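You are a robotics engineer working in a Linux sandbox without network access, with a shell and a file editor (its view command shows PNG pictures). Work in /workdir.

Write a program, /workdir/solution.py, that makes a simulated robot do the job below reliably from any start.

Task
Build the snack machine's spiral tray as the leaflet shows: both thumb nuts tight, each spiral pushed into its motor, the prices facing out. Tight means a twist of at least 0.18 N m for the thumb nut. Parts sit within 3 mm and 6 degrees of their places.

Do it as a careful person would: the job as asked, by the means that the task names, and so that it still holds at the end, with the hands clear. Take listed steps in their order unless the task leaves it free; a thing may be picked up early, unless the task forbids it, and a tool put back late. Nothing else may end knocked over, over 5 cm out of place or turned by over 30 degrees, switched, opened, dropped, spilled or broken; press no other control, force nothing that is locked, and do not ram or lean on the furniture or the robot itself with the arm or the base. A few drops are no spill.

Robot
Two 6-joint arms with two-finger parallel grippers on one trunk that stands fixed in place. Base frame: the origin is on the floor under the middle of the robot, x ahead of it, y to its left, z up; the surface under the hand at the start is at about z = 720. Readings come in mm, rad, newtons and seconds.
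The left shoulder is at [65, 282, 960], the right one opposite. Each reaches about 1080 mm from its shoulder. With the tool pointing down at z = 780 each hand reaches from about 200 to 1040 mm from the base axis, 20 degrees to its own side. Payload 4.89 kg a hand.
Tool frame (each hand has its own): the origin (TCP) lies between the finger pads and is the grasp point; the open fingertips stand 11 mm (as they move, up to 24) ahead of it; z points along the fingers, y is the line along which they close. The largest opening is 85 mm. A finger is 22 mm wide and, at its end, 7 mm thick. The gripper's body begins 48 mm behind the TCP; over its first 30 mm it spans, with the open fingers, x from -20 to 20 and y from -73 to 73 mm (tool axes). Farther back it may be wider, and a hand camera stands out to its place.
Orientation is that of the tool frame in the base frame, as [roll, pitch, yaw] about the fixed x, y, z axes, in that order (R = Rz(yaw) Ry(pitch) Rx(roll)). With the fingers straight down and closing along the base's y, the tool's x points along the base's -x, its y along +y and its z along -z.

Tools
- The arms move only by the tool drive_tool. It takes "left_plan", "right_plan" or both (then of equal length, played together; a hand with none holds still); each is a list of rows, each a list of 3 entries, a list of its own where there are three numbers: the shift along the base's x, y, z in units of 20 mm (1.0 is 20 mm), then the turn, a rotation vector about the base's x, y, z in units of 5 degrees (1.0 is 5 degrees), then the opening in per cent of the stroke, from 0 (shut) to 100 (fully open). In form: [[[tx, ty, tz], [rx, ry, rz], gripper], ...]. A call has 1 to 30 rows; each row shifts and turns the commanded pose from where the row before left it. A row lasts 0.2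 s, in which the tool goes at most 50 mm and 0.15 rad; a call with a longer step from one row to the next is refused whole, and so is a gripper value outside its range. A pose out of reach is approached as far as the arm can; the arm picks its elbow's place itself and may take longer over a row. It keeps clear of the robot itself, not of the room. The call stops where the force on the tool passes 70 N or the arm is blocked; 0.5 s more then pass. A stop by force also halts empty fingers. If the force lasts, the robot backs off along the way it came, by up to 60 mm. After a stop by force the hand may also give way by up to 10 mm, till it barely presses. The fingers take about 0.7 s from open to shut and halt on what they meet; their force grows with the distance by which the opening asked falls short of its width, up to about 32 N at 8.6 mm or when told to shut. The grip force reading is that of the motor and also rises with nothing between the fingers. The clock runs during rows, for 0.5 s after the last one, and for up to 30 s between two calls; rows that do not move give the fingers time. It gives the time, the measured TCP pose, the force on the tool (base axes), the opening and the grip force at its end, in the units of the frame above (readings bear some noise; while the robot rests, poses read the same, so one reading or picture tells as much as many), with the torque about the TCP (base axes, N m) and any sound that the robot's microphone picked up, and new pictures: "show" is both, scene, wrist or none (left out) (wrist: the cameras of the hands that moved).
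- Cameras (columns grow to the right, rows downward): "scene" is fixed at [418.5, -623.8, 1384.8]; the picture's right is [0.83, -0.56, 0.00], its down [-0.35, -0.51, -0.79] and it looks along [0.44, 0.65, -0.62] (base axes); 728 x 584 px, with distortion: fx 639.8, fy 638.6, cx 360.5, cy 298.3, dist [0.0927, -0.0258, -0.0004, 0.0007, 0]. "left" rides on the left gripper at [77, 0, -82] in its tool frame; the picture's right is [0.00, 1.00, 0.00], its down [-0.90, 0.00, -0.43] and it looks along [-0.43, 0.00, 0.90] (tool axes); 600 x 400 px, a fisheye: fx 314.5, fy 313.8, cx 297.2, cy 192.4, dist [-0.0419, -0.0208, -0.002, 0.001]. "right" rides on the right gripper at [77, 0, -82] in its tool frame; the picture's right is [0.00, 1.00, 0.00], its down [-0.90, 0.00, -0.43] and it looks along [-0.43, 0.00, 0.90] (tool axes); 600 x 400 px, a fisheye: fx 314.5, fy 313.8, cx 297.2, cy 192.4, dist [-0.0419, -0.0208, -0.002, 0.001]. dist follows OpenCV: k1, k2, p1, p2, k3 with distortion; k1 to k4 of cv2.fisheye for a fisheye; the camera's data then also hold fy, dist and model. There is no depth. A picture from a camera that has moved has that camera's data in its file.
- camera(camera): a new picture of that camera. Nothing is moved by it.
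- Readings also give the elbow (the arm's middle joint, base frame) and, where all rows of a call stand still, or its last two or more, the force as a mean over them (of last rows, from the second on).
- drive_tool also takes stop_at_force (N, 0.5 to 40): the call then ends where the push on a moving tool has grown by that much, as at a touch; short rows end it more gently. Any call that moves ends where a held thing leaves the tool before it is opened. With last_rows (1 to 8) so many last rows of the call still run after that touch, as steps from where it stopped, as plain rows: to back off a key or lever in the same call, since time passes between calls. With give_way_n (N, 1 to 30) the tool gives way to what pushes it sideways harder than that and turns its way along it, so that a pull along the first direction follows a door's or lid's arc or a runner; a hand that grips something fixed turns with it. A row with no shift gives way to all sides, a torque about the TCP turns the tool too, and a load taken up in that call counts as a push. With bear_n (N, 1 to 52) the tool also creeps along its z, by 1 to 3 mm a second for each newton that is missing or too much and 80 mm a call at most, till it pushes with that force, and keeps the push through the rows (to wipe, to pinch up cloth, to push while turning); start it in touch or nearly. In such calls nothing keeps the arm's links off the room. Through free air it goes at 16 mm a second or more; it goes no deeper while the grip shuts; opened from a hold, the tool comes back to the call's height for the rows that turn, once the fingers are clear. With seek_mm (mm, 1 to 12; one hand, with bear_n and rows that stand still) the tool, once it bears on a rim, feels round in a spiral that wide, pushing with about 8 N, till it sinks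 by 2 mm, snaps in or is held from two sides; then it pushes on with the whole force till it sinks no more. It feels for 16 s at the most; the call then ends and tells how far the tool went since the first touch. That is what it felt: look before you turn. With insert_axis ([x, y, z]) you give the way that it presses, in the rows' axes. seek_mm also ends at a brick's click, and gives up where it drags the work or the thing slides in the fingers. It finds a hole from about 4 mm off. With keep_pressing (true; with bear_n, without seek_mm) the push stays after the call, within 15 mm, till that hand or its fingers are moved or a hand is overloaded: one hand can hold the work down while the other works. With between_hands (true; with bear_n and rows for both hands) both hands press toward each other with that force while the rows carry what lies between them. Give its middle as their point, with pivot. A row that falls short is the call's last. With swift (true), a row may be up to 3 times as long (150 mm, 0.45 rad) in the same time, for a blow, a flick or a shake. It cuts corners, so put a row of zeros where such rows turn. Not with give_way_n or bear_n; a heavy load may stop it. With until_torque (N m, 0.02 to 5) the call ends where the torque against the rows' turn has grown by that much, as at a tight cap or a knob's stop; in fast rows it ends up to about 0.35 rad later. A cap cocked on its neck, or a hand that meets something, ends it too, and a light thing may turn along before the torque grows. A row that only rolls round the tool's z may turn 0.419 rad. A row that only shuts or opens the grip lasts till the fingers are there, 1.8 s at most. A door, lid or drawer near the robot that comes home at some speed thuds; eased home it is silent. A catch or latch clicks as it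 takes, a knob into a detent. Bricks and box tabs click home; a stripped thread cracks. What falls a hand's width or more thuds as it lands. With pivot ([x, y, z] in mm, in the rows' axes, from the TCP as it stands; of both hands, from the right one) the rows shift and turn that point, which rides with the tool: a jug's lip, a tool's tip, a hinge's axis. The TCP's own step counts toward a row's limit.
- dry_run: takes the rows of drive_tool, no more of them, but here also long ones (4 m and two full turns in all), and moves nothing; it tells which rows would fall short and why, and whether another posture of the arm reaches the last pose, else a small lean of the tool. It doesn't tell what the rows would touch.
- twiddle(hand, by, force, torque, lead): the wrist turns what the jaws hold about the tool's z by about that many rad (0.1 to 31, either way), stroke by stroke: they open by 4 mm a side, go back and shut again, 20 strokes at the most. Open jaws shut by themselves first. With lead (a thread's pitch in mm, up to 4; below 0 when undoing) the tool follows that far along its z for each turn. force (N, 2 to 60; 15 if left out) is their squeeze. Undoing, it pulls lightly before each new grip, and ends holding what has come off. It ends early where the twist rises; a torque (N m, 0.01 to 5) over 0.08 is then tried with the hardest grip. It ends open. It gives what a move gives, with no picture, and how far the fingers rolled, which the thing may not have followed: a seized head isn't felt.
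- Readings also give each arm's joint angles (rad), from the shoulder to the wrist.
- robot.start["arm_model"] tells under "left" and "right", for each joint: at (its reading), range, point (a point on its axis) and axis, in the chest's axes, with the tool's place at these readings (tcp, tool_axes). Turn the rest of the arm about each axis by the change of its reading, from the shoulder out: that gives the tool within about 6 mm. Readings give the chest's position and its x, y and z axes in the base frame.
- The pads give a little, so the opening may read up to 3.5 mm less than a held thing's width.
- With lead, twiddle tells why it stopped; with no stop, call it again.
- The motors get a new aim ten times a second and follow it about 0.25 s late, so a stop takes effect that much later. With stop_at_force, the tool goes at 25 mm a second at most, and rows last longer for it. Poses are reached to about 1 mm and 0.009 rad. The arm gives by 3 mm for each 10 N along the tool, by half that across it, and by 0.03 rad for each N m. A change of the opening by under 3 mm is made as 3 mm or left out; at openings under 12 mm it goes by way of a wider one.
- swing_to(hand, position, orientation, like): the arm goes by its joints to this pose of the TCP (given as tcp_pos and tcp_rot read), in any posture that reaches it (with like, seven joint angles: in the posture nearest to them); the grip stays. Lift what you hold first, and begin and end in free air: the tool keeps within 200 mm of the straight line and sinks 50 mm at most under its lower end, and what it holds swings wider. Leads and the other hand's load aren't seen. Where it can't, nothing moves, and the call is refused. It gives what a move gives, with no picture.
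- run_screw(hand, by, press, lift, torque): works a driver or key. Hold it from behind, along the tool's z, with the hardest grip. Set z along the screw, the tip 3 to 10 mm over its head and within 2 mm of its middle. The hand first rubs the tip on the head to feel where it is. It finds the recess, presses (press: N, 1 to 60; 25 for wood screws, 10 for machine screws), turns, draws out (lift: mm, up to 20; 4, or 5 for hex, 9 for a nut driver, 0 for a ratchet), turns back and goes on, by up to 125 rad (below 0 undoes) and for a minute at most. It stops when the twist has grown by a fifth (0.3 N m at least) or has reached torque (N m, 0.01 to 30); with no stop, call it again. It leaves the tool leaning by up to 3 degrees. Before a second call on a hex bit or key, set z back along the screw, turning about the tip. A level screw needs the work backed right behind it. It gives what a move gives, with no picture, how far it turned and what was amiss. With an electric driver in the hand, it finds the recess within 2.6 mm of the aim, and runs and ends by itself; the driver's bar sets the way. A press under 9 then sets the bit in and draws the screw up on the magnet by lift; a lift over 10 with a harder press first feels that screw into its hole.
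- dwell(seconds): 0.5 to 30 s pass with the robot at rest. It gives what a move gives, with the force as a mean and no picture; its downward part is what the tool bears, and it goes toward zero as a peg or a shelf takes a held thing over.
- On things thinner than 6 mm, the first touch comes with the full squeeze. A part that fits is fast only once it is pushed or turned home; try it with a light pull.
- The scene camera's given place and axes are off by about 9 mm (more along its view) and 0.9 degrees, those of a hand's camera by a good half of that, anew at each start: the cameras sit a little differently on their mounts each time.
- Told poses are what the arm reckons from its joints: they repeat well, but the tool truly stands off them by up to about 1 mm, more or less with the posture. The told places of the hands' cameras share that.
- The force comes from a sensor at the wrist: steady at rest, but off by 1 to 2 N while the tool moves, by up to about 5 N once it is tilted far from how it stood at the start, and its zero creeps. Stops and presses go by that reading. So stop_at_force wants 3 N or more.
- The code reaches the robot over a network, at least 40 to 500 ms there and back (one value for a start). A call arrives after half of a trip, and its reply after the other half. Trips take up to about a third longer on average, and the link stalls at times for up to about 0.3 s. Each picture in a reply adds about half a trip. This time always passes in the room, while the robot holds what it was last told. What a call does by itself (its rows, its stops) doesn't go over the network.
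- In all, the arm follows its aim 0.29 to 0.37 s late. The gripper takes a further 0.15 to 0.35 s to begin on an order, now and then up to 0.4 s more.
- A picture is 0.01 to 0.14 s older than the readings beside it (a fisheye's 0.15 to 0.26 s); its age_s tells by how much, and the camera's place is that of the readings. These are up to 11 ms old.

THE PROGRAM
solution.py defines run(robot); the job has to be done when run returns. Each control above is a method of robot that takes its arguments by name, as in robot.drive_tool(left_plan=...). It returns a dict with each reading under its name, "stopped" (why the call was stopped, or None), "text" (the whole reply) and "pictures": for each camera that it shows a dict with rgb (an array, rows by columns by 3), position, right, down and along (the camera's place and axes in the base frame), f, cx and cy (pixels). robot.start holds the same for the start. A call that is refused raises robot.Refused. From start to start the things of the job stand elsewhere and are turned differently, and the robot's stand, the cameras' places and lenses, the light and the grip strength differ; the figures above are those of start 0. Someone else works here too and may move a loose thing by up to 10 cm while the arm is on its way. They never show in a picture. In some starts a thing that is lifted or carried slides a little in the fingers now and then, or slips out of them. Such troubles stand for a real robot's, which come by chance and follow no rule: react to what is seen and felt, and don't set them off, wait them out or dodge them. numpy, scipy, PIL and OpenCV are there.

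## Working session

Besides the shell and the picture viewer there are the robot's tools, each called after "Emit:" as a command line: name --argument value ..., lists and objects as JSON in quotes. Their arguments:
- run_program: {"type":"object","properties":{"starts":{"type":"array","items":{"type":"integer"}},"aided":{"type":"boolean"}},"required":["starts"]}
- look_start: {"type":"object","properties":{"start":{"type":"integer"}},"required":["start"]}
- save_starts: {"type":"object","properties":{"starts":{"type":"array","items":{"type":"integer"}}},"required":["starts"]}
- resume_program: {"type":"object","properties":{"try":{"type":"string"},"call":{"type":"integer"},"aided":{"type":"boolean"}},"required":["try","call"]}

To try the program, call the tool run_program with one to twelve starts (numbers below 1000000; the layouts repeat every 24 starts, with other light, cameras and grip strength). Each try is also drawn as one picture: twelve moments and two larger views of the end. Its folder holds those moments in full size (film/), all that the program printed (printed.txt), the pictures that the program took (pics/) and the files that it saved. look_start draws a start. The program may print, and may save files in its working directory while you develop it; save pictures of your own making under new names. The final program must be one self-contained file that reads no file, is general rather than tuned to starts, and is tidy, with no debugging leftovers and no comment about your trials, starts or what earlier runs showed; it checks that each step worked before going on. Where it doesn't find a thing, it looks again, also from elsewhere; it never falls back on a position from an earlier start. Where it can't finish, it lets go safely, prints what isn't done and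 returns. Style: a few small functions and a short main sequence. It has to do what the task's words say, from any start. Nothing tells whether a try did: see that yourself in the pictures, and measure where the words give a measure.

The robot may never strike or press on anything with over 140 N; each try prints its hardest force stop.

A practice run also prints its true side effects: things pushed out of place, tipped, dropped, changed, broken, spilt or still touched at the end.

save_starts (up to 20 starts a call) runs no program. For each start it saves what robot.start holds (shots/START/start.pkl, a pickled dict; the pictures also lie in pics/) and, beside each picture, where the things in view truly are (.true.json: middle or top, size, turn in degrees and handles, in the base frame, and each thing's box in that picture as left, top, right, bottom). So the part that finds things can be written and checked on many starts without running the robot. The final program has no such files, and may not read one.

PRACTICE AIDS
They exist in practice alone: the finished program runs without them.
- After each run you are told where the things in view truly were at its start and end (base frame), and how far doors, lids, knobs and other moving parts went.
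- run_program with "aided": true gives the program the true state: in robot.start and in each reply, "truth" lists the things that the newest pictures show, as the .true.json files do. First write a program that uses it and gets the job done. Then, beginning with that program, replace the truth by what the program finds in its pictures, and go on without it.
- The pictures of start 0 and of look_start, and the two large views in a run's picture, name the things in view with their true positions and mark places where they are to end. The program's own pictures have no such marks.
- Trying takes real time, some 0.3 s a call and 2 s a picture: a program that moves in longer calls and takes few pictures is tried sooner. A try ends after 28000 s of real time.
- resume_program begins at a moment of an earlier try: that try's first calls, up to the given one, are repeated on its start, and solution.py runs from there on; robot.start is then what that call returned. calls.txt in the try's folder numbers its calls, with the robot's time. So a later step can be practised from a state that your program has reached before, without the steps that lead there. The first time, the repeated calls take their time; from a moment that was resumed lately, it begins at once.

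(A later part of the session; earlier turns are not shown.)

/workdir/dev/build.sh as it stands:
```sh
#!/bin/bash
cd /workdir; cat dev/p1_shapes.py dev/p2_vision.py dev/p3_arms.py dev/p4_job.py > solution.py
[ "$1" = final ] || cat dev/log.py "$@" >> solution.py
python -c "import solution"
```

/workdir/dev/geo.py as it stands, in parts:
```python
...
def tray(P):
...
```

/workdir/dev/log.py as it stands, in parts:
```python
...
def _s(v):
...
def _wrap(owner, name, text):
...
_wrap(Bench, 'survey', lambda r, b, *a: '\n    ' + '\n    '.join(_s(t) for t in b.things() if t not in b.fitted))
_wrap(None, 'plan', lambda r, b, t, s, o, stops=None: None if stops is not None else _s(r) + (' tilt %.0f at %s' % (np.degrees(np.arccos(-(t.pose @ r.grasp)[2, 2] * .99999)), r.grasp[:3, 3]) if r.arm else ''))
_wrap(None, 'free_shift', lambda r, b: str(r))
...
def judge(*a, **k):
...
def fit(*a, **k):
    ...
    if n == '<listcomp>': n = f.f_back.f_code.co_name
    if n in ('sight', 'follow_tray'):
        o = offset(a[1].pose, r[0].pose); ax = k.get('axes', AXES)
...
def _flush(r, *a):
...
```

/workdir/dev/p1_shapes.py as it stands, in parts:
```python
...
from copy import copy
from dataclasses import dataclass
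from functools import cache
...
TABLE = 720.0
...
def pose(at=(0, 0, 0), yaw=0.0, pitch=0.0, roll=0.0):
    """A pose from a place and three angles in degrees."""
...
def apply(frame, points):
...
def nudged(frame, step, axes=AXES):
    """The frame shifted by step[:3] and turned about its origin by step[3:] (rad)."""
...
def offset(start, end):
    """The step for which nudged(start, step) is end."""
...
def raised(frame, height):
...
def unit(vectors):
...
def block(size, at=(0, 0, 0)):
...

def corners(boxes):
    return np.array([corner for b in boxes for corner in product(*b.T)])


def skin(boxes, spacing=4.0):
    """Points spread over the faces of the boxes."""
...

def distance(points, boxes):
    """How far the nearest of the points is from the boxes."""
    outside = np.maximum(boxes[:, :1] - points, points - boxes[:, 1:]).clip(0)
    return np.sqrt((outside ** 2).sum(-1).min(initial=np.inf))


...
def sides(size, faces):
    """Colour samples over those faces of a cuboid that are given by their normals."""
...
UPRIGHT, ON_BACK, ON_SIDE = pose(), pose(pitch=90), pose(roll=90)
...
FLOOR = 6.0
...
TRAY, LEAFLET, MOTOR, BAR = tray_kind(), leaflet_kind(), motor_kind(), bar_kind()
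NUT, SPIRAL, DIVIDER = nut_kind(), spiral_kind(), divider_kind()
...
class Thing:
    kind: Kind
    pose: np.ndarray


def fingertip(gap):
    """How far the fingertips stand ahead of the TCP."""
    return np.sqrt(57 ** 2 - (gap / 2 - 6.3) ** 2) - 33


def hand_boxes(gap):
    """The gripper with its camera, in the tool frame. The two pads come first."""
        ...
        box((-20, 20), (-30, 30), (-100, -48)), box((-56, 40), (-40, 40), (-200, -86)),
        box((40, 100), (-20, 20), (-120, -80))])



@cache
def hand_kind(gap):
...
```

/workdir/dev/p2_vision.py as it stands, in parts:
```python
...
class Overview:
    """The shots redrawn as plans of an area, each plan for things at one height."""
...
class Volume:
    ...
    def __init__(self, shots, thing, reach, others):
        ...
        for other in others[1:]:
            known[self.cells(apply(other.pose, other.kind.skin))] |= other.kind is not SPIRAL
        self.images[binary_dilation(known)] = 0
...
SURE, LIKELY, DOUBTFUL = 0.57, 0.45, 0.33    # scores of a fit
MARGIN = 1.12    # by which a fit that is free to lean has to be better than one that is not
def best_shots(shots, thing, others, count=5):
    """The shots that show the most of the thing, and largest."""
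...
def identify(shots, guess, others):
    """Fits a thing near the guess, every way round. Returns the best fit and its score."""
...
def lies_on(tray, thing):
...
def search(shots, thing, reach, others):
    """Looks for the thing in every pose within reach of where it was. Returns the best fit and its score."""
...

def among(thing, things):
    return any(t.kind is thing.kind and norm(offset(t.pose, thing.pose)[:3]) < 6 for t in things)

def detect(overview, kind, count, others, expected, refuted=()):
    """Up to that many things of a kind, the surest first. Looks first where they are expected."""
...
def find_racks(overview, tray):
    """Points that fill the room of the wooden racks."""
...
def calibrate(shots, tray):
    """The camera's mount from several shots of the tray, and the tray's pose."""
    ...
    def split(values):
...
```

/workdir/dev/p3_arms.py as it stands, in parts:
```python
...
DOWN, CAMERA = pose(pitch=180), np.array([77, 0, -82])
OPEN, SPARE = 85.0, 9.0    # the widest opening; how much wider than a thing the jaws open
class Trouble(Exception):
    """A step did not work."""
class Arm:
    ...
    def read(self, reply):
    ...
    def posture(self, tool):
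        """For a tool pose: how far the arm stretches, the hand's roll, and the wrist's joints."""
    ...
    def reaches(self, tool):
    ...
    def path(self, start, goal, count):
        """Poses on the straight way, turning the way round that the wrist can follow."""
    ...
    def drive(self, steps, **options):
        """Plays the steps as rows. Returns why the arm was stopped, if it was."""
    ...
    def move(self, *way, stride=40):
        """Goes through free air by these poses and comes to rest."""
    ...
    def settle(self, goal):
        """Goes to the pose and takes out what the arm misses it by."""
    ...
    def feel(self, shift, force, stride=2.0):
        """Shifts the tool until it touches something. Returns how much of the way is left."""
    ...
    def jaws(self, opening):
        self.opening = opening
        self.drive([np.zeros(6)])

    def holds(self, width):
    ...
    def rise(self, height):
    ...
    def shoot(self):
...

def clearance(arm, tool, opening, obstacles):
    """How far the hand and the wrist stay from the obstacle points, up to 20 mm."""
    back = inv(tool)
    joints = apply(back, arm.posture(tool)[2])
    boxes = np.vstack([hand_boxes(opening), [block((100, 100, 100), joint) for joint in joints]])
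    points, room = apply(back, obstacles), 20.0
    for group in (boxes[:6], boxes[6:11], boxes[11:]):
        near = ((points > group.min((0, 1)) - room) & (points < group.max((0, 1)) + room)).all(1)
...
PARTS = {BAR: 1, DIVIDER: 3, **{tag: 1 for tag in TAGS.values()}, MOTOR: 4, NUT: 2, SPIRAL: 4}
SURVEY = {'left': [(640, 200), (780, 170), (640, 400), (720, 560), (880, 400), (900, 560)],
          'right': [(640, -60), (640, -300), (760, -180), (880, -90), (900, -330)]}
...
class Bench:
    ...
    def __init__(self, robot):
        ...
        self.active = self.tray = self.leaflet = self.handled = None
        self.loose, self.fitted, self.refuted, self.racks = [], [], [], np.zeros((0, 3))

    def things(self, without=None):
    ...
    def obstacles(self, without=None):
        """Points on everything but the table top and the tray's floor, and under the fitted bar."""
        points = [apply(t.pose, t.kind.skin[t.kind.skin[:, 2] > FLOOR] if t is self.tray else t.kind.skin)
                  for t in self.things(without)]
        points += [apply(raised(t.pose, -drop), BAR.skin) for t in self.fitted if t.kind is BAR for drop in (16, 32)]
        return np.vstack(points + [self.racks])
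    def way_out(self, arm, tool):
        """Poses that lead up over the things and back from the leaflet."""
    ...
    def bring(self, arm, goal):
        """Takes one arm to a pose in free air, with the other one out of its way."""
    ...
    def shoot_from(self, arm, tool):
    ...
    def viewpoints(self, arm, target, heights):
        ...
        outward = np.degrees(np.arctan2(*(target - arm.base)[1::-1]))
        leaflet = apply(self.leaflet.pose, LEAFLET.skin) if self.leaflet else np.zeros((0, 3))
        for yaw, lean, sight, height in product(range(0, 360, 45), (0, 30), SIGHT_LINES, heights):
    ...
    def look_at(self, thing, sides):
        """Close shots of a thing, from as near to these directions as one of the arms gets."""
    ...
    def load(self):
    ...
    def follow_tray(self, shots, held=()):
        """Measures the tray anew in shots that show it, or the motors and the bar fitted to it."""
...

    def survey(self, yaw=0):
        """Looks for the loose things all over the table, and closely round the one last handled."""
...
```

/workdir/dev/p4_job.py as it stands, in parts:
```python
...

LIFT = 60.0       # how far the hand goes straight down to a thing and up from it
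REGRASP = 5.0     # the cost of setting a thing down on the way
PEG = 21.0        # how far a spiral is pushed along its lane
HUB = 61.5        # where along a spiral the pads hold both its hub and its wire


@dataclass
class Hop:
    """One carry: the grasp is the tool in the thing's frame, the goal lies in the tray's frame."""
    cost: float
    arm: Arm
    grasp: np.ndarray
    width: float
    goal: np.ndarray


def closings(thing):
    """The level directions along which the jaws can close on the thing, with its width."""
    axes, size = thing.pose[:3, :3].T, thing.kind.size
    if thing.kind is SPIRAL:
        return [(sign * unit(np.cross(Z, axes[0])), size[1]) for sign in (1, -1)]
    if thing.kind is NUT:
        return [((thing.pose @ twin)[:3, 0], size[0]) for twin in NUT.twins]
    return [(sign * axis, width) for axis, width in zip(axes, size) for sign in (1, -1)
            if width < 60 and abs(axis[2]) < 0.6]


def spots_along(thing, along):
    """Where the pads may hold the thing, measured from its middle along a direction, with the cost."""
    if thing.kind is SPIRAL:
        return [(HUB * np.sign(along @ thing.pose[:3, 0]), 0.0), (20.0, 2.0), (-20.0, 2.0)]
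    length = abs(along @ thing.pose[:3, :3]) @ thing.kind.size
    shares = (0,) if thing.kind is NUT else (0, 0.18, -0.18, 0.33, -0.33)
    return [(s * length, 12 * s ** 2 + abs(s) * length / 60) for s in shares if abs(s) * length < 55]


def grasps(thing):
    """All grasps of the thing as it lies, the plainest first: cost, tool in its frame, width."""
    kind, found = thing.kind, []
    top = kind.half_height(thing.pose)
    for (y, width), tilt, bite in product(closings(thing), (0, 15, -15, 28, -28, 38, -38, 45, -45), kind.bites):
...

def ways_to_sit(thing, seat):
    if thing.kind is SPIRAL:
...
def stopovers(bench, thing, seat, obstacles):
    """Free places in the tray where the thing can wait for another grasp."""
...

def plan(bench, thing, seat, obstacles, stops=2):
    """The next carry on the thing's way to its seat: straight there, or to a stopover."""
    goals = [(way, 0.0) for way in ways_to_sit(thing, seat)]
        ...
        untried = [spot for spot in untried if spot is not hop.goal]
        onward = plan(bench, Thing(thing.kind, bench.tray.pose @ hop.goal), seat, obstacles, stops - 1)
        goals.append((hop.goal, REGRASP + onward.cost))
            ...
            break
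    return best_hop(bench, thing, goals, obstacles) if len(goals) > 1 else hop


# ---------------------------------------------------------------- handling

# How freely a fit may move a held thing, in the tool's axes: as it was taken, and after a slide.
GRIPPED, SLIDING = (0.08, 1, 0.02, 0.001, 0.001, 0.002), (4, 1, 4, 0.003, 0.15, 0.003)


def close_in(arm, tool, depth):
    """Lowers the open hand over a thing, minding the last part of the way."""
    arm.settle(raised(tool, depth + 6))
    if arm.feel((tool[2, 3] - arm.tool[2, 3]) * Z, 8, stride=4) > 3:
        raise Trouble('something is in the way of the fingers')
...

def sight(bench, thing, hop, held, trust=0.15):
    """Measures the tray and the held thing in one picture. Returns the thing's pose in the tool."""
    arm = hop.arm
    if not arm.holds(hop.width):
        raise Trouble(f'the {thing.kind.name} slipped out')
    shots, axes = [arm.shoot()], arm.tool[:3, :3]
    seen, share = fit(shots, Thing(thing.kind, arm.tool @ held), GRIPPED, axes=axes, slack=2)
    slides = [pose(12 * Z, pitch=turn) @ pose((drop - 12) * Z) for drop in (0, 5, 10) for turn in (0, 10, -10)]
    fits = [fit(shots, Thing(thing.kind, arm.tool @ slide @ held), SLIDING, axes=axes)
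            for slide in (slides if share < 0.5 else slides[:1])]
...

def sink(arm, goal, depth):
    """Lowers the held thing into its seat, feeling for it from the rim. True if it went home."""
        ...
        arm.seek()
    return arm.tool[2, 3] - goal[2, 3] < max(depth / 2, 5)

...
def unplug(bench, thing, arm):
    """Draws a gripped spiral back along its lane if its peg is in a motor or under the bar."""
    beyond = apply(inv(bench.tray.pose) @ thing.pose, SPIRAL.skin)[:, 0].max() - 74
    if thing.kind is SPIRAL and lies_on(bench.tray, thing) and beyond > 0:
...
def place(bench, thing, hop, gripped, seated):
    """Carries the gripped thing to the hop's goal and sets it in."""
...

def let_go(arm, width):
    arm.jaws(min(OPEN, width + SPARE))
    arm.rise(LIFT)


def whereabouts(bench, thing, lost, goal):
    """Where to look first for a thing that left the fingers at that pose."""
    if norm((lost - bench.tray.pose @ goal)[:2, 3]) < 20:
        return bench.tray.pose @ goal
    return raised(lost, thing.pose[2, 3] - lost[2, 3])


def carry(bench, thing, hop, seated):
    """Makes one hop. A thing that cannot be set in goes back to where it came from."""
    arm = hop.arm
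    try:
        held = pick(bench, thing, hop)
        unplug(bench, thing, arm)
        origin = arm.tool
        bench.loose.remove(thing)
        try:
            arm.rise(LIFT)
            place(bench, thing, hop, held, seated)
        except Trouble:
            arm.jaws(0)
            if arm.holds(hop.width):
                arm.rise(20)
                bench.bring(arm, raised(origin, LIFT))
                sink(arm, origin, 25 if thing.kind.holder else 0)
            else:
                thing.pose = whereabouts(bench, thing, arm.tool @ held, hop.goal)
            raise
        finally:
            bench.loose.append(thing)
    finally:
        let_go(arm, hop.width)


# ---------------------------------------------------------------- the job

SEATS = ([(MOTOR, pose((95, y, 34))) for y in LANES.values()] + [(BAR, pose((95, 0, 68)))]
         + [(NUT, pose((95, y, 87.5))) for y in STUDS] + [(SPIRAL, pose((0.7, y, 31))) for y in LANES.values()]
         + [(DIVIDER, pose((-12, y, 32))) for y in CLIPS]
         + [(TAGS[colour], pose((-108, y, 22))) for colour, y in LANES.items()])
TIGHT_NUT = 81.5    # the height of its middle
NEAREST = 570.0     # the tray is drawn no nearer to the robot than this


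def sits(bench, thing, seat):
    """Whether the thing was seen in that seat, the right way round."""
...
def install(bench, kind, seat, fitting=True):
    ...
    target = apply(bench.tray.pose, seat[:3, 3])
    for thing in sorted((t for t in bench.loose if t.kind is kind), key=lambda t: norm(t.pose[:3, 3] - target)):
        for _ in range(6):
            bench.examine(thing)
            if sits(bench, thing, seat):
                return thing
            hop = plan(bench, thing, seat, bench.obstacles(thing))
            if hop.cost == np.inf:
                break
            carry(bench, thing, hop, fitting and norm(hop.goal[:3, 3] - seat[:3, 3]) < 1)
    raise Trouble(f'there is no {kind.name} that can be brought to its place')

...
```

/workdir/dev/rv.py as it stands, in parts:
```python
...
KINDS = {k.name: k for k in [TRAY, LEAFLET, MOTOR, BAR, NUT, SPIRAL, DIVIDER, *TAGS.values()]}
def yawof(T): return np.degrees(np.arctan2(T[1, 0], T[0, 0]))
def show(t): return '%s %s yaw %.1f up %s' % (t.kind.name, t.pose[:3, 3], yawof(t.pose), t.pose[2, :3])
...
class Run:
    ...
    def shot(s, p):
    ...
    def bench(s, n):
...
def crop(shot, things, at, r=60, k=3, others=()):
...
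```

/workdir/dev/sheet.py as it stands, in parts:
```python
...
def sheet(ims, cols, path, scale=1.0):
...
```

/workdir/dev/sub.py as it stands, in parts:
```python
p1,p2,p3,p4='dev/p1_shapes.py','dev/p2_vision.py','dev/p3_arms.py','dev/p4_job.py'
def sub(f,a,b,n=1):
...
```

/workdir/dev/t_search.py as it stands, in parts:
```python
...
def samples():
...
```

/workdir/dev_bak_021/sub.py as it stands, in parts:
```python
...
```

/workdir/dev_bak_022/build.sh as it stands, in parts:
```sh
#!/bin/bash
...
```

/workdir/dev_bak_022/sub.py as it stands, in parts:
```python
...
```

```bash
cd /workdir && cp -r dev dev_bak_024 && cat > /tmp/e1.py <<'EOF'
exec(open('dev/sub.py').read())
sub(p1, '''def distance(points, boxes):
    """How far the nearest of the points is from the boxes."""
    outside = np.maximum(boxes[:, :1] - points, points - boxes[:, 1:]).clip(0)
    return np.sqrt((outside ** 2).sum(-1).min(initial=np.inf))
''', '''def gaps(points, boxes):
    """How far each of the points is from the boxes."""
    outside = np.maximum(boxes[:, :1] - points, points - boxes[:, 1:]).clip(0)
    return np.sqrt((outside ** 2).sum(-1).min(0))


def distance(points, boxes):
    return gaps(points, boxes).min(initial=np.inf)
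''')
sub(p1, '''def corners(boxes):
    return np.array([corner for b in boxes for corner in product(*b.T)])
''', '''def corners(boxes):
    return np.asarray(boxes)[:, list(product((0, 1), repeat=3)), range(3)].reshape(-1, 3)
''')
sub(p1, '''    pose: np.ndarray


def fingertip''', '''    pose: np.ndarray

    def points(self):
        return apply(self.pose, self.kind.skin)


def fingertip''')
sub(p1, '''(-120, -80))])



@cache''', '''(-120, -80))])


@cache''')
sub(p2, "apply(other.pose, other.kind.skin))]", "other.points())]")

sub(p3, '''def clearance(arm, tool, opening, obstacles):
    """How far the hand and the wrist stay from the obstacle points, up to 20 mm."""
    back = inv(tool)
    joints = apply(back, arm.posture(tool)[2])
    boxes = np.vstack([hand_boxes(opening), [block((100, 100, 100), joint) for joint in joints]])
    points, room = apply(back, obstacles), 20.0
''', '''def upward(tool):
    """The steepest way along the faces of the pads."""
    return unit(Z - tool[2, 1] * tool[:3, 1])


def backed(tool, length):
    return pose(length * upward(tool)) @ tool


def clearance(arm, tool, opening, obstacles, ground=TABLE):
    """How far the hand and the wrist stay from the obstacle points, up to 20 mm; 0 if under the ground."""
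    back = inv(tool)
    joints = apply(back, arm.posture(tool)[2])
    boxes = np.vstack([hand_boxes(opening), [block((100, 100, 100), joint) for joint in joints]])
    if apply(tool, corners(boxes))[:, 2].min() < ground:
        return 0.0
    points, room = apply(back, obstacles), 20.0
''')
sub(p3, '''        self.loose, self.fitted, self.refuted, self.racks = [], [], [], np.zeros((0, 3))
''', '''        self.loose, self.fitted, self.racks = [], [], np.zeros((0, 3))
        self.refuted = []    # things that were not there at a closer look
        self.mishaps = []    # things as they were when there was trouble with them
        self.misses = []     # tool poses from which a carry failed
''')
sub(p3, '''        points = [apply(t.pose, t.kind.skin[t.kind.skin[:, 2] > FLOOR] if t is self.tray else t.kind.skin)
                  for t in self.things(without)]
''', '''        points = [t.points()[TRAY.skin[:, 2] > FLOOR] if t is self.tray else t.points() for t in self.things(without)]
''')
sub(p3, "leaflet = apply(self.leaflet.pose, LEAFLET.skin) if", "leaflet = self.leaflet.points() if")
s = open(p3).read()
i = s.index('    def survey(self')
s = s[:i] + '''    def wanted(self, kind):
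        return PARTS[kind] - sum(t.kind is kind for t in self.fitted)

    def track_down(self, lost):
        """Looks closely all round the place of a mishap. Returns the shots and the likeliest pose."""
        shots = self.look_at(lost, [Z + 0.6 * side for side in (X, Y, -X, -Y)])
        others = [t for t in self.things(self.handled) if not among(t, [lost])]
        return shots, search(shots, lost, 110, others)[0]

    def survey(self, yaw=0):
        """Looks for the loose things all over the table, and closely where there were mishaps."""
        shots, expected = [], self.loose + [self.leaflet] * bool(self.leaflet)
        for arm in sorted(self.arms, key=lambda arm: arm is not (self.active or self.arms[0])):
            own = []
            for spot in SURVEY[arm.side]:
                tool = pose((*spot, TABLE + 265), yaw * arm.sign) @ DOWN
                own.append(self.shoot_from(arm, self.way_out(arm, tool)[0]))
            shots += self.calibrate(arm, own) if arm.mount is UPRIGHT else own
        self.follow_tray(best_shots(shots, self.tray, self.load(), 3))
        if self.handled:
            self.mishaps = [t for t in self.mishaps if not among(t, [self.handled], 40)] + [copy(self.handled)]
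        for lost in [t for t in self.mishaps if self.wanted(t.kind)][-3:]:
            close, found = self.track_down(lost)
            shots, expected = shots + close, [found] + expected
        overview = Overview(shots)
        self.leaflet = (detect(overview, LEAFLET, 1, [self.tray], expected) or [self.leaflet])[0]
        self.racks, self.loose = find_racks(overview, self.tray), []
        for kind in PARTS:
            self.loose += detect(overview, kind, self.wanted(kind), self.things(), expected, self.refuted)

    def examine(self, thing):
        """Looks at both broad sides of a thing, or else at its ends, to find how it lies and faces."""
        axes = [thing.pose[:3, i] for i in np.argsort(thing.kind.size)]
        level = [unit(axis * [1, 1, 0]) for axis in axes if abs(axis[2]) < 0.8]
        self.handled, fits, shots = thing, [], []
        for side in (level[0] + 0.3 * level[-1], 0.5 * level[0] - 0.8 * level[-1]):
            pair = self.look_at(thing, [Z + 0.55 * side, Z - 0.55 * side])
            if lies_on(self.tray, thing):
                self.follow_tray(pair)
            fits.append(identify(pair, thing, self.things(thing)))
            shots += pair
            if fits[-1][1] > LIKELY:
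                break
        else:
            found, score = search(shots, thing, 60, self.things(thing))
            fits.append((found, score / MARGIN))
        seen, score = max(fits, key=lambda f: f[1])
        if score < DOUBTFUL + 0.03:
            self.refuted.append(copy(thing))
            raise Trouble(f'the {thing.kind.name} is not where it was')
        thing.pose = seen.pose
'''
open(p3, 'w').write(s)
sub(p2, '''def among(thing, things):
    return any(t.kind is thing.kind and norm(offset(t.pose, thing.pose)[:3]) < 6 for t in things)''',
'''def among(thing, things, within=6):
    return any(t.kind is thing.kind and norm(offset(t.pose, thing.pose)[:3]) < within for t in things)''')

s = open(p4).read()
i, j = s.index('LIFT = 60.0'), s.index('def ways_to_sit')
s = s[:i] + '''LIFT = 60.0       # how far the hand goes straight down to a thing and up from it
REGRASP = 5.0     # the cost of setting a thing down on the way
HANDOVER = 8.0    # the cost of passing it to the other hand
PEG = 21.0        # how far a spiral is pushed along its lane
HUB = 61.5        # where along a spiral the pads hold both its hub and its wire
TILTS = 0, 15, -15, 28, -28, 38, -38, 45, -45
MEETING = pose((640, 0, 1000), yaw=-35)


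@dataclass
class Hop:
    """One carry: the grasp is the tool in the thing's frame, the goal lies in the tray's frame."""
    cost: float = np.inf
    arm: Arm = None
    grasp: np.ndarray = None
    width: float = 0.0
    goal: np.ndarray = None
    onward: 'Hop' = None    # the other hand's part, if the thing changes hands


def closings(thing):
    """The directions along which the jaws can close on the thing, with its width."""
    axes, size = thing.pose[:3, :3].T, thing.kind.size
    ways = list(zip(axes, size))
    if thing.kind is SPIRAL:
        level = unit(np.cross(Z, axes[0]))
        ways = [(unit(level + lean * np.cross(axes[0], level)), size[1]) for lean in (0, 0.14, -0.14, 0.3, -0.3)]
    if thing.kind is NUT:
        ways += [(unit(axes[0] + sign * axes[1]), size[0]) for sign in (1, -1)]
    return [(sign * axis, width) for axis, width in ways for sign in (1, -1) if width < 60 and abs(axis[2]) < 0.87]


def spots_along(thing, along):
    """Where the pads may hold the thing, measured from its middle along a direction, with the cost."""
    if thing.kind is SPIRAL:
        return [(HUB * along @ thing.pose[:3, 0], 0.0), (20.0, 2.0), (-20.0, 2.0)]
    length = abs(along @ thing.pose[:3, :3]) @ thing.kind.size
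    shares = (0,) if thing.kind is NUT else (0, 0.18, -0.18, 0.33, -0.33) + (0.45, -0.45) * bool(thing.kind.holder)
    return [(s * length, 12 * s ** 2 + abs(s) * length / 60) for s in shares if abs(s) * length < 55]


def grasps(thing):
    """All grasps of the thing as it lies, the plainest first: cost, tool in its frame, width."""
    kind, found, back = thing.kind, [], inv(thing.pose)
    for y, width in closings(thing):
        along, frame = unit(np.cross(Z, y)), thing.pose.copy()
        frame[:3, :3] = np.column_stack([along, y, np.cross(along, y)])
        points = apply(inv(frame), thing.points())
        for (aside, cost), tilt, bite in product(spots_along(thing, along), TILTS, kind.bites):
            depths = points[abs(points[:, 0] - aside) < 5, 2]
            top, thickness = depths.min(), np.ptp(depths)
            sine, cosine = abs(np.sin(np.radians(tilt))), np.cos(np.radians(tilt))
            tips = top + min(bite, thickness - 1.0) - 11 * sine
            grip = top + 25 if kind is SPIRAL else max(tips - 9 * cosine, top + 2)
            tool = frame @ pose((aside, 0, grip), pitch=tilt) @ pose(((tips - grip) / cosine - fingertip(width)) * Z)
            cost += (tilt / (28 if thickness > 8 else 14)) ** 2 + 3 * abs(y[2]) + (bite != kind.bites[0])
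            found.append((cost, back @ tool, width))
    return sorted(found, key=lambda grasp: grasp[0])


def strain(arm, thing, grasp, width, obstacles):
    """How awkward a grasp is for the arm: infinite if out of reach or in the way of things."""
    tool = thing.pose @ grasp
    if tool[2, 2] > -0.45 or not (arm.reaches(tool) and arm.reaches(backed(tool, LIFT))):
        return np.inf
    room = clearance(arm, tool, width + SPARE, obstacles, thing.points()[:, 2].min())
    stretch, roll, _ = arm.posture(tool)
    return np.inf if room < 0.8 else 4 / min(room, 10) + max(0, stretch - 785) / 15 + 0.05 * abs(roll)


def nearby(obstacles, frame):
    """The obstacles that a hand can meet at that place."""
    return obstacles[norm(obstacles[:, :2] - frame[:2, 3], axis=1) < 150 + 2 * (obstacles[:, 2] - TABLE)]


def holds_on(bench, thing, obstacles):
    """Yields the grasps that an arm can make on the thing, the plainest first, each after its plain cost."""
    obstacles = nearby(obstacles, thing.pose)
    for plain, grasp, width in grasps(thing):
        if distance(apply(inv(grasp), thing.kind.skin), hand_boxes(width)[6:]) > 2:
            tried = 3 * sum(norm(offset(tool, thing.pose @ grasp) * [1, 1, 1, 30, 30, 30]) < 5 for tool in bench.misses)
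            for arm in bench.arms:
                if (cost := plain + tried + strain(arm, thing, grasp, width, obstacles)) < np.inf:
                    yield plain, Hop(cost, arm, grasp, width)


def pushes(thing, grasp):
    """Whether the thing can be pushed home in that grasp: a spiral needs a hold near its hub."""
    return thing.kind is not SPIRAL or grasp[0, 3] > HUB - 25


def best_hop(bench, thing, goals, obstacles):
    """The cheapest carry to one of the goals; each comes with the cost of what is left after it."""
    best, least, there = Hop(), min(left for _, left in goals), {}
    for plain, hold in holds_on(bench, thing, obstacles):
        if plain + least + 0.8 > best.cost:
            break
        for goal, left in goals:
            if hold.cost + left + 0.4 < best.cost and (left or pushes(thing, hold.grasp)):
                placed, key = Thing(thing.kind, bench.tray.pose @ goal), tuple(goal[:2, 3])
                there[key] = there[key] if key in there else nearby(obstacles, placed.pose)
                cost = hold.cost + left + strain(hold.arm, placed, hold.grasp, hold.width, there[key])
                best = replace(hold, cost=cost, goal=goal) if cost < best.cost else best
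    return best


def meeting(give, take):
    """The thing's pose for a handover: between the arms, with both hands leaning alike."""
    across = give.arm.sign * unit(take.grasp[:3, 2] - give.grasp[:3, 2])
    ahead = unit(np.cross(give.grasp[:3, 2] + take.grasp[:3, 2] - 0.05 * give.grasp[:3, 0], across))
    frame = MEETING.copy()
    frame[:3, :3] = MEETING[:3, :3] @ [ahead, across, np.cross(ahead, across)]
    return frame


def can_meet(give, take):
    frame = meeting(give, take)
    return all(one.arm.reaches(frame @ one.grasp) and distance(
        apply(inv(other.grasp) @ one.grasp @ pose(-back * Z), hand_kind(one.width + SPARE).skin),
        hand_boxes(other.width + SPARE)) > 5 for back in (0, 12, 24) for one, other in ((give, take), (take, give)))


def best_handover(bench, thing, goals, obstacles):
    """The cheapest carry to one of the goals in which the thing changes hands."""
    gives = [hold for _, hold in islice(holds_on(bench, thing, obstacles), 100)]
    takes = [replace(hold, cost=hold.cost + left, goal=goal) for goal, left in goals
             for _, hold in islice(holds_on(bench, Thing(thing.kind, bench.tray.pose @ goal), obstacles), 100)
             if pushes(thing, hold.grasp)]
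    pairs = [(give, take) for give, take in product(gives, takes)
             if give.arm is not take.arm and give.grasp[:3, 2] @ take.grasp[:3, 2] < 0.6]
    for give, take in sorted(pairs, key=lambda pair: pair[0].cost + pair[1].cost)[:5000]:
        if can_meet(give, take):
            return replace(give, cost=give.cost + HANDOVER + take.cost, goal=take.goal, onward=take)
    return Hop()


''' + s[j:]
open(p4, 'w').write(s)
sub(p1, 'from dataclasses import dataclass', 'from dataclasses import dataclass, replace')
sub(p4, '''def plan(bench, thing, seat, obstacles, stops=2):
    """The next carry on the thing's way to its seat: straight there, or to a stopover."""''', '''def route(bench, thing, seat, obstacles, stops=2):
    """One hand's next carry on the thing's way to its seat: straight there, or to a stopover."""''')
sub(p4, "onward = plan(bench, Thing", "onward = route(bench, Thing")
sub(p4, '''    return best_hop(bench, thing, goals, obstacles) if len(goals) > 1 else hop
''', '''    return best_hop(bench, thing, goals, obstacles) if len(goals) > 1 else hop


def plan(bench, thing, seat):
    """The best next carry. A thing that has fallen over may be passed from hand to hand to right it."""
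    obstacles = bench.obstacles(thing)
    hops = [route(bench, thing, seat, obstacles)]
    if hops[0].cost > HANDOVER + 4 and thing.pose[2, 2] < 0.9:
        goals = [(way, 0.0) for way in ways_to_sit(thing, seat)]
        goals += [(spot, REGRASP + 3) for spot in stopovers(bench, thing, seat, obstacles) if spot[2, 2] > 0.9][:8]
        hops.append(best_handover(bench, thing, goals, obstacles))
    return min(hops, key=lambda hop: hop.cost)
''')
sub(p4, "hop = plan(bench, thing, seat, bench.obstacles(thing))", "hop = plan(bench, thing, seat)")
EOF
python /tmp/e1.py && cat > dev/t_plan.py <<'EOF'
exec(open('dev/rv.py').read())
def sh(h, t):
    if h.arm is None: return 'inf'
    T = t.pose @ h.grasp
    return '%.1f %s w%d at %s z %s goal %s y%d' % (h.cost, h.arm.side[0], h.width, h.grasp[:3, 3].round(0), T[:3, 2], h.goal[:3, 3], yawof(h.goal)) + (
        ' >> %s w%d at %s z(own) %s' % (h.onward.arm.side[0], h.onward.width, h.onward.grasp[:3, 3].round(0), h.onward.grasp[:3, 2]) if h.onward else '')
if __name__ == '__main__':
  for s in (29, 31, 35):
    b = Run('022_start%d' % s).bench(10)
    t = [t for t in b.loose if t.kind is SPIRAL][0]; t0 = time.time()
    print(s, show(t), '|', sh(plan(b, t, SEATS[10][1]), t), '%.0fs' % (time.time() - t0))
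EOF
python dev/t_plan.py
```

```text
29 spiral [989.56 526.5  750.76] yaw -89.0 up [-0.    0.14  0.99] | 4.1 l w50 at [56.  0. 20.] z [ 0.14 -0.26 -0.96] goal [   0.7 -112.5   31. ] y0 0s
31 spiral [1061.49  517.06  744.3 ] yaw -156.4 up [0.01 0.15 0.99] | 12.9 l w50 at [67.  0. 20.] z [ 0.29 -0.02 -0.96] goal [ -20.3 -112.5   31. ] y0 2s
35 spiral [981.64 531.82 750.52] yaw -86.6 up [0.   0.13 0.99] | 3.6 l w50 at [56. -0. 20.] z [ 0.15 -0.25 -0.96] goal [   0.7 -112.5   31. ] y0 0s
```

```bash
cd /workdir && cat > /tmp/e2.py <<'EOF'
exec(open('dev/sub.py').read())
s = open(p4).read()
i, j = s.index('def close_in('), s.index('def sight(')
s = s[:i] + '''def close_in(arm, tool, depth, back=Z):
    """Lowers the open hand over a thing, minding the last part of the way."""
    arm.settle(pose((depth + 6) * back) @ tool)
    if arm.feel(offset(arm.tool, tool)[:3] @ back * back, 8, stride=4) > 3:
        raise Trouble('something is in the way of the fingers')


def grip(thing, hop, back):
    """Takes hold of the thing, coming from that side. Returns its pose in the tool's frame."""
    arm, aimed = hop.arm, inv(hop.grasp)
    close_in(arm, thing.pose @ hop.grasp, thing.kind.bites[0], back)
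    arm.jaws(0)
    if abs(arm.gap - hop.width + 1) > 2 + hop.width / 20:
        raise Trouble(f'the jaws missed the {thing.kind.name}')
    return nudged(aimed, offset(aimed, inv(arm.tool) @ thing.pose) * [1, 0, 1, 0, 1, 0])


def pick(bench, thing, hop):
    """Finds the thing once more from above and grips it. Returns its pose in the tool's frame."""
    arm, tool = hop.arm, thing.pose @ hop.grasp
    arm.opening = hop.width + SPARE
    bench.bring(arm, backed(tool, LIFT))
    seen, score = judge([arm.shoot()], thing, (3, 3, 0.05, 0.001, 0.001, 0.02), bench.things(thing), (1.5, 3))
    if score < DOUBTFUL - 0.05:
        raise Trouble(f'the {thing.kind.name} has been moved')
    # Where a divider ends is seen better from its sides.
    thing.pose = seen.pose @ pose((inv(seen.pose) @ thing.pose)[0, 3] * X * (thing.kind is DIVIDER))
    return grip(thing, hop, upward(tool))


def in_hand(thing, hop, held, shots, trust=0.15):
    """The held thing as the shots show it: as it was gripped, unless it is seen to have slid."""
    arm = hop.arm
    if not arm.holds(hop.width):
        raise Trouble(f'the {thing.kind.name} slipped out')
    axes = arm.tool[:3, :3]
    seen, share = fit(shots, Thing(thing.kind, arm.tool @ held), GRIPPED, axes=axes, slack=2)
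    slides = [pose(12 * Z, pitch=turn) @ pose((drop - 12) * Z) for drop in (0, 5, 10) for turn in (0, 10, -10)]
    fits = [fit(shots, Thing(thing.kind, arm.tool @ slide @ held), SLIDING, axes=axes)
            for slide in (slides if share < 0.5 else slides[:1])]
    slid, better = max(fits, key=lambda f: f[1])
    return slid if better > share + trust else seen


def hand_over(bench, thing, hop, held):
    """Passes the thing to the other hand in free air. Returns its pose in that hand's frame."""
    giver, taker, frame = hop.arm, hop.onward.arm, meeting(hop, hop.onward)
    bench.bring(giver, frame @ hop.grasp)
    tool, bench.active, taker.opening = frame @ hop.onward.grasp, None, hop.onward.width + SPARE
    leaving = taker
    try:
        taker.move(tool @ pose(-150 * Z), tool @ pose(-LIFT * Z))
        seen = in_hand(thing, hop, held, [giver.shoot(), taker.shoot()], 0.05)
        held = grip(seen, hop.onward, -(seen.pose @ hop.onward.grasp)[:3, 2])
        leaving = giver
        return held
    finally:
        leaving.jaws(leaving.gap + SPARE)
        leaving.move(leaving.tool @ pose(-LIFT * Z), leaving.tool @ pose(-150 * Z), stride=20)


''' + s[j:]
i, j = s.index('def sight('), s.index('def sink(')
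s = s[:i] + '''def sight(bench, thing, hop, held, trust=0.15):
    """Measures the tray and the held thing in one picture. Returns the thing's pose in the tool."""
    shots = [hop.arm.shoot()]
    seen = in_hand(thing, hop, held, shots, trust)
    bench.follow_tray(shots, [seen])
    return inv(hop.arm.tool) @ seen.pose


''' + s[j:]
i, j = s.index('def let_go('), s.index('# ---------------------------------------------------------------- the job')
s = s[:i] + '''def let_go(arm, width):
    arm.jaws(width + SPARE)
    arm.move(backed(arm.tool, LIFT), stride=20)


def whereabouts(bench, thing, lost, goal):
    """Where to look first for a thing that left the fingers at that pose."""
    if norm((lost - bench.tray.pose @ goal)[:2, 3]) < 20:
        return bench.tray.pose @ goal
    return pose((*(lost - thing.pose)[:2, 3], 0)) @ thing.pose


def put_down(bench, thing, hop, held, origin):
    """After trouble: takes the thing back to the tool pose where it was gripped, if it is still held."""
    arm = hop.arm
    arm.jaws(0)
    if arm.holds(hop.width) and origin is not None:
        arm.rise(20)
        bench.bring(arm, backed(origin, LIFT))
        sink(arm, origin, 25 if thing.kind.holder and abs(thing.pose[2, 2]) > 0.9 else 0)
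    else:
        thing.pose = whereabouts(bench, thing, arm.tool @ held, hop.goal)


def carry(bench, thing, hop, seated):
    """Makes one hop. A thing that cannot be set in goes back to where it came from."""
    tool, held = thing.pose @ hop.grasp, None
    try:
        held = pick(bench, thing, hop)
        unplug(bench, thing, hop.arm)
        origin = hop.arm.tool
        bench.loose.remove(thing)
        hop.arm.move(raised(origin, LIFT) if thing.kind is SPIRAL else backed(origin, LIFT), stride=20)
        if hop.onward:
            held, hop, origin = hand_over(bench, thing, hop, held), hop.onward, None
        place(bench, thing, hop, held, seated)
    except Trouble:
        bench.misses += [tool, tool @ pose(yaw=180)]
        if thing not in bench.loose:
            put_down(bench, thing, hop, held, origin)
        raise
    finally:
        bench.loose = [t for t in bench.loose if t is not thing] + [thing]
        let_go(hop.arm, hop.width)


def roomier(thing, obstacles):
    """The level shift that leaves the thing the least crowded, and well on the table."""
    def crowding(shift):
        local = [apply(inv(thing.pose), obstacles - share * shift) for share in (0.3, 0.6, 1)]
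        return sum(np.exp(-gaps(points, thing.kind.boxes) / 6).sum() for points in local)

    shifts = [apply(pose(yaw=yaw), 30 * X) for yaw in range(0, 360, 20)]
    return sorted((s for s in shifts if s[0] > -1 or thing.pose[0, 3] + s[0] > NEAREST), key=crowding)


def shove(bench, thing):
    """Drags a thing that the jaws cannot get at into more room, under the shut fingertips."""
    obstacles, points = nearby(bench.obstacles(thing), thing.pose), thing.points()
    length = thing.pose[:3, thing.kind.size.argmax()] * thing.kind.size.max()
    tops = [np.r_[spot[:2], points[norm((points - spot)[:, :2], axis=1) < 10, 2].max() + fingertip(0)]
            for spot in thing.pose[:3, 3] + np.outer((0, 0.25, -0.25), length)]
    for shift, top in product(roomier(thing, obstacles)[:6], tops):
        tools = [(arm, pose(top, yaw) @ DOWN) for arm, yaw in product(bench.arms, range(0, 360, 30))]
        room, arm, tool = max(((min(clearance(arm, pose(share * shift) @ tool, 0, obstacles) for share in (0, 0.5, 1)), arm, tool)
                               for arm, tool in tools if arm.reaches(pose(shift + LIFT * Z) @ tool)),
                              key=lambda way: way[0], default=(0, None, None))
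        if room > 1.5:
            arm.opening = 0
            bench.bring(arm, raised(tool, LIFT))
            arm.settle(raised(tool, 8))
            arm.feel(-16 * Z, 4)
            arm.drive([np.r_[shift / 10, 0, 0, 0]] * 10, bear_n=6)
            arm.rise(LIFT)
            thing.pose = pose(shift) @ thing.pose
            return
    raise Trouble(f'the {thing.kind.name} is out of reach')


''' + s[j:]
open(p4, 'w').write(s)
sub(p4, "    return arm.tool[2, 3] - goal[2, 3] < max(depth / 2, 5)", "    return arm.tool[2, 3] - goal[2, 3] < max(depth - 4, 5)")
sub(p4, "beyond = apply(inv(bench.tray.pose) @ thing.pose, SPIRAL.skin)[:, 0].max() - 74", "beyond = apply(inv(bench.tray.pose), thing.points())[:, 0].max() - 74")
sub(p4, '''    for thing in sorted((t for t in bench.loose if t.kind is kind), key=lambda t: norm(t.pose[:3, 3] - target)):
        for _ in range(6):
            bench.examine(thing)
            if sits(bench, thing, seat):
                return thing
            hop = plan(bench, thing, seat)
            if hop.cost == np.inf:
                break
            carry(bench, thing, hop, fitting and norm(hop.goal[:3, 3] - seat[:3, 3]) < 1)
''', '''    things = sorted((t for t in bench.loose if t.kind is kind), key=lambda t: norm(t.pose[:3, 3] - target))
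    for thing in things:
        for _ in range(7):
            bench.examine(thing)
            if sits(bench, thing, seat):
                return thing
            hop = plan(bench, thing, seat)
            if hop.arm:
                carry(bench, thing, hop, fitting and norm(hop.goal[:3, 3] - seat[:3, 3]) < 1)
            elif thing is things[-1] or lies_on(bench.tray, thing):
                shove(bench, thing)
            else:
                break
''')
sub(p4, "NEAREST = 570.0     # the tray is drawn no nearer to the robot than this\n", "")
sub(p4, "# How freely a fit may move a held thing", "NEAREST = 570.0    # nothing is drawn nearer to the robot than this\n# How freely a fit may move a held thing")
sub(p3, "        self.opening = opening\n", "        self.opening = min(opening, OPEN)\n")
sub('dev/log.py', "_wrap(None, 'plan', lambda r, b, t, s, o, stops=None: None if stops is not None else _s(r) +", "_wrap(None, 'shove', lambda r, b, t: _s(t))\n_wrap(None, 'in_hand', lambda r, t, h, held, shots, *a: _flush(0) if len(shots) > 1 else None)\n_wrap(None, 'search', lambda r, s, t, *a: _s(r))\n_wrap(None, 'put_down', lambda r, b, t, *a: _s(t))\n_wrap(None, 'plan', lambda r, b, t, s: _s(r) + (' >> %s at %s' % (_s(r.onward), r.onward.grasp[:3, 3]) if r.onward else '') +")
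sub('dev/log.py', "if n in ('sight', 'follow_tray'):", "if n in ('in_hand', 'follow_tray'):")
EOF
python /tmp/e2.py && dev/build.sh && cat > dev/t_plan2.py <<'EOF'
exec(open('dev/t_search.py').read().split("if __name__")[0]); exec(open('dev/t_plan.py').read().split("if __name__")[0])
if not os.path.exists('/tmp/found.pkl'):
    out = []
    for R, ps, k, at, others in samples():
        t, sc = search([R.shot(p) for p in ps], Thing(k, pose(at)), 110, others)
        out.append((k.name, t.pose, sc, [(o.kind.name, o.pose) for o in others], R.d))
    pickle.dump(out, open('/tmp/found.pkl', 'wb'))
for name, T, sc, others, d in pickle.load(open('/tmp/found.pkl', 'rb')):
    b = Run(d).bench(11); O = [Thing(KINDS[k], P) for k, P in others]; t = Thing(KINDS[name], T)
    b.tray, b.leaflet = O[:2]; b.fitted = [o for o in O[2:] if lies_on(b.tray, o)]; b.loose = [o for o in O[2:] if o not in b.fitted] + [t]
    seat = [s for k, s in SEATS if k is t.kind and not any(sits(b, f, s) for f in b.fitted if f.kind is k)][0]; t0 = time.time()
    h = plan(b, t, seat)
    print(show(t), '%.2f' % sc, '\n     ', sh(h, t), '%.0fs' % (time.time() - t0), roomier(t, nearby(b.obstacles(t), T))[0] if h.arm is None else '')
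EOF
timeout 560 python dev/t_plan2.py
```

```text
divider [ 635.88 -169.49  753.31] yaw 75.2 up [ 0.    0.01 -1.  ] 0.67 
      2.0 l w4 at [  0.   0. -36.] z [ 0.01 -0.   -1.  ] goal [-12.  75.  32.] y180 0s 
divider [696.88  37.72 743.79] yaw 174.1 up [-0.    0.75  0.66] 0.71 
      inf 6s [-15.    25.98   0.  ]
divider [644.03 -58.09 721.14] yaw 174.2 up [-0.   -1.    0.04] 0.72 
      inf 6s [-28.19 -10.26   0.  ]
blue tag [892.71 -99.52 743.2 ] yaw -16.9 up [-0.03  0.01  1.  ] 0.53 
      1.7 r w5 at [-0. -4. 26.] z [ 0.05  0.26 -0.97] goal [-108.   112.5   22. ] y0 0s 
purple tag [ 903.94 -189.91  748.65] yaw -16.2 up [0.26 0.2  0.94] 0.70 
      1.9 r w52 at [ 5. -0. 20.] z [ 0.05  0.2  -0.98] goal [-108.    37.5   22. ] y0 0s 
orange tag [598.44  93.62 746.94] yaw -7.3 up [-0.01 -0.22  0.97] 0.56 
      1.2 r w5 at [-0. -2. 28.] z [-0.04 -0.26 -0.97] goal [-108.   -37.5   22. ] y0 0s 
green tag [ 932.7  -108.99  738.52] yaw -11.5 up [-0.04  0.1   0.99] 0.40 
      2.9 r w5 at [ 0. -1. 27.] z [ 0.01  0.26 -0.96] goal [-108.  -112.5   22. ] y0 0s 
blue tag [619.87 244.24 734.8 ] yaw -2.0 up [ 0.97  0.08 -0.24] 0.62 
      inf 9s [-28.19 -10.26   0.  ]
divider [722.03 238.09 762.07] yaw -173.1 up [-0.12  0.3  -0.95] 0.53 
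      3.4 l w4 at [ -1.   0. -39.] z [ 0.21  0.33 -0.92] goal [-12.   0.  32.] y0 1s 
divider [704.92 120.16 760.46] yaw 173.1 up [-0.13  0.    0.99] 0.74 
      2.3 l w4 at [-1.  0. 39.] z [ 0.26 -0.03 -0.97] goal [-12.   0.  32.] y180 1s 
```

```bash
cd /workdir && cat > /tmp/v.py <<'EOF'
exec(open('dev/t_search.py').read().split("if __name__")[0])
S = samples(); F = pickle.load(open('/tmp/found.pkl', 'rb')); ims = []
for n in (1, 2, 7, 8):
    R, ps, k, at, others = S[n]; t = Thing(k, F[n][1])
    ims += [crop(R.shot(p), [t], t.pose[:3, 3], 110, 1.7, others) for p in (ps + ps)[:4]]
sheet(ims, 4, '/tmp/s.png')
EOF
python /tmp/v.py
```

```text
(no output)
```

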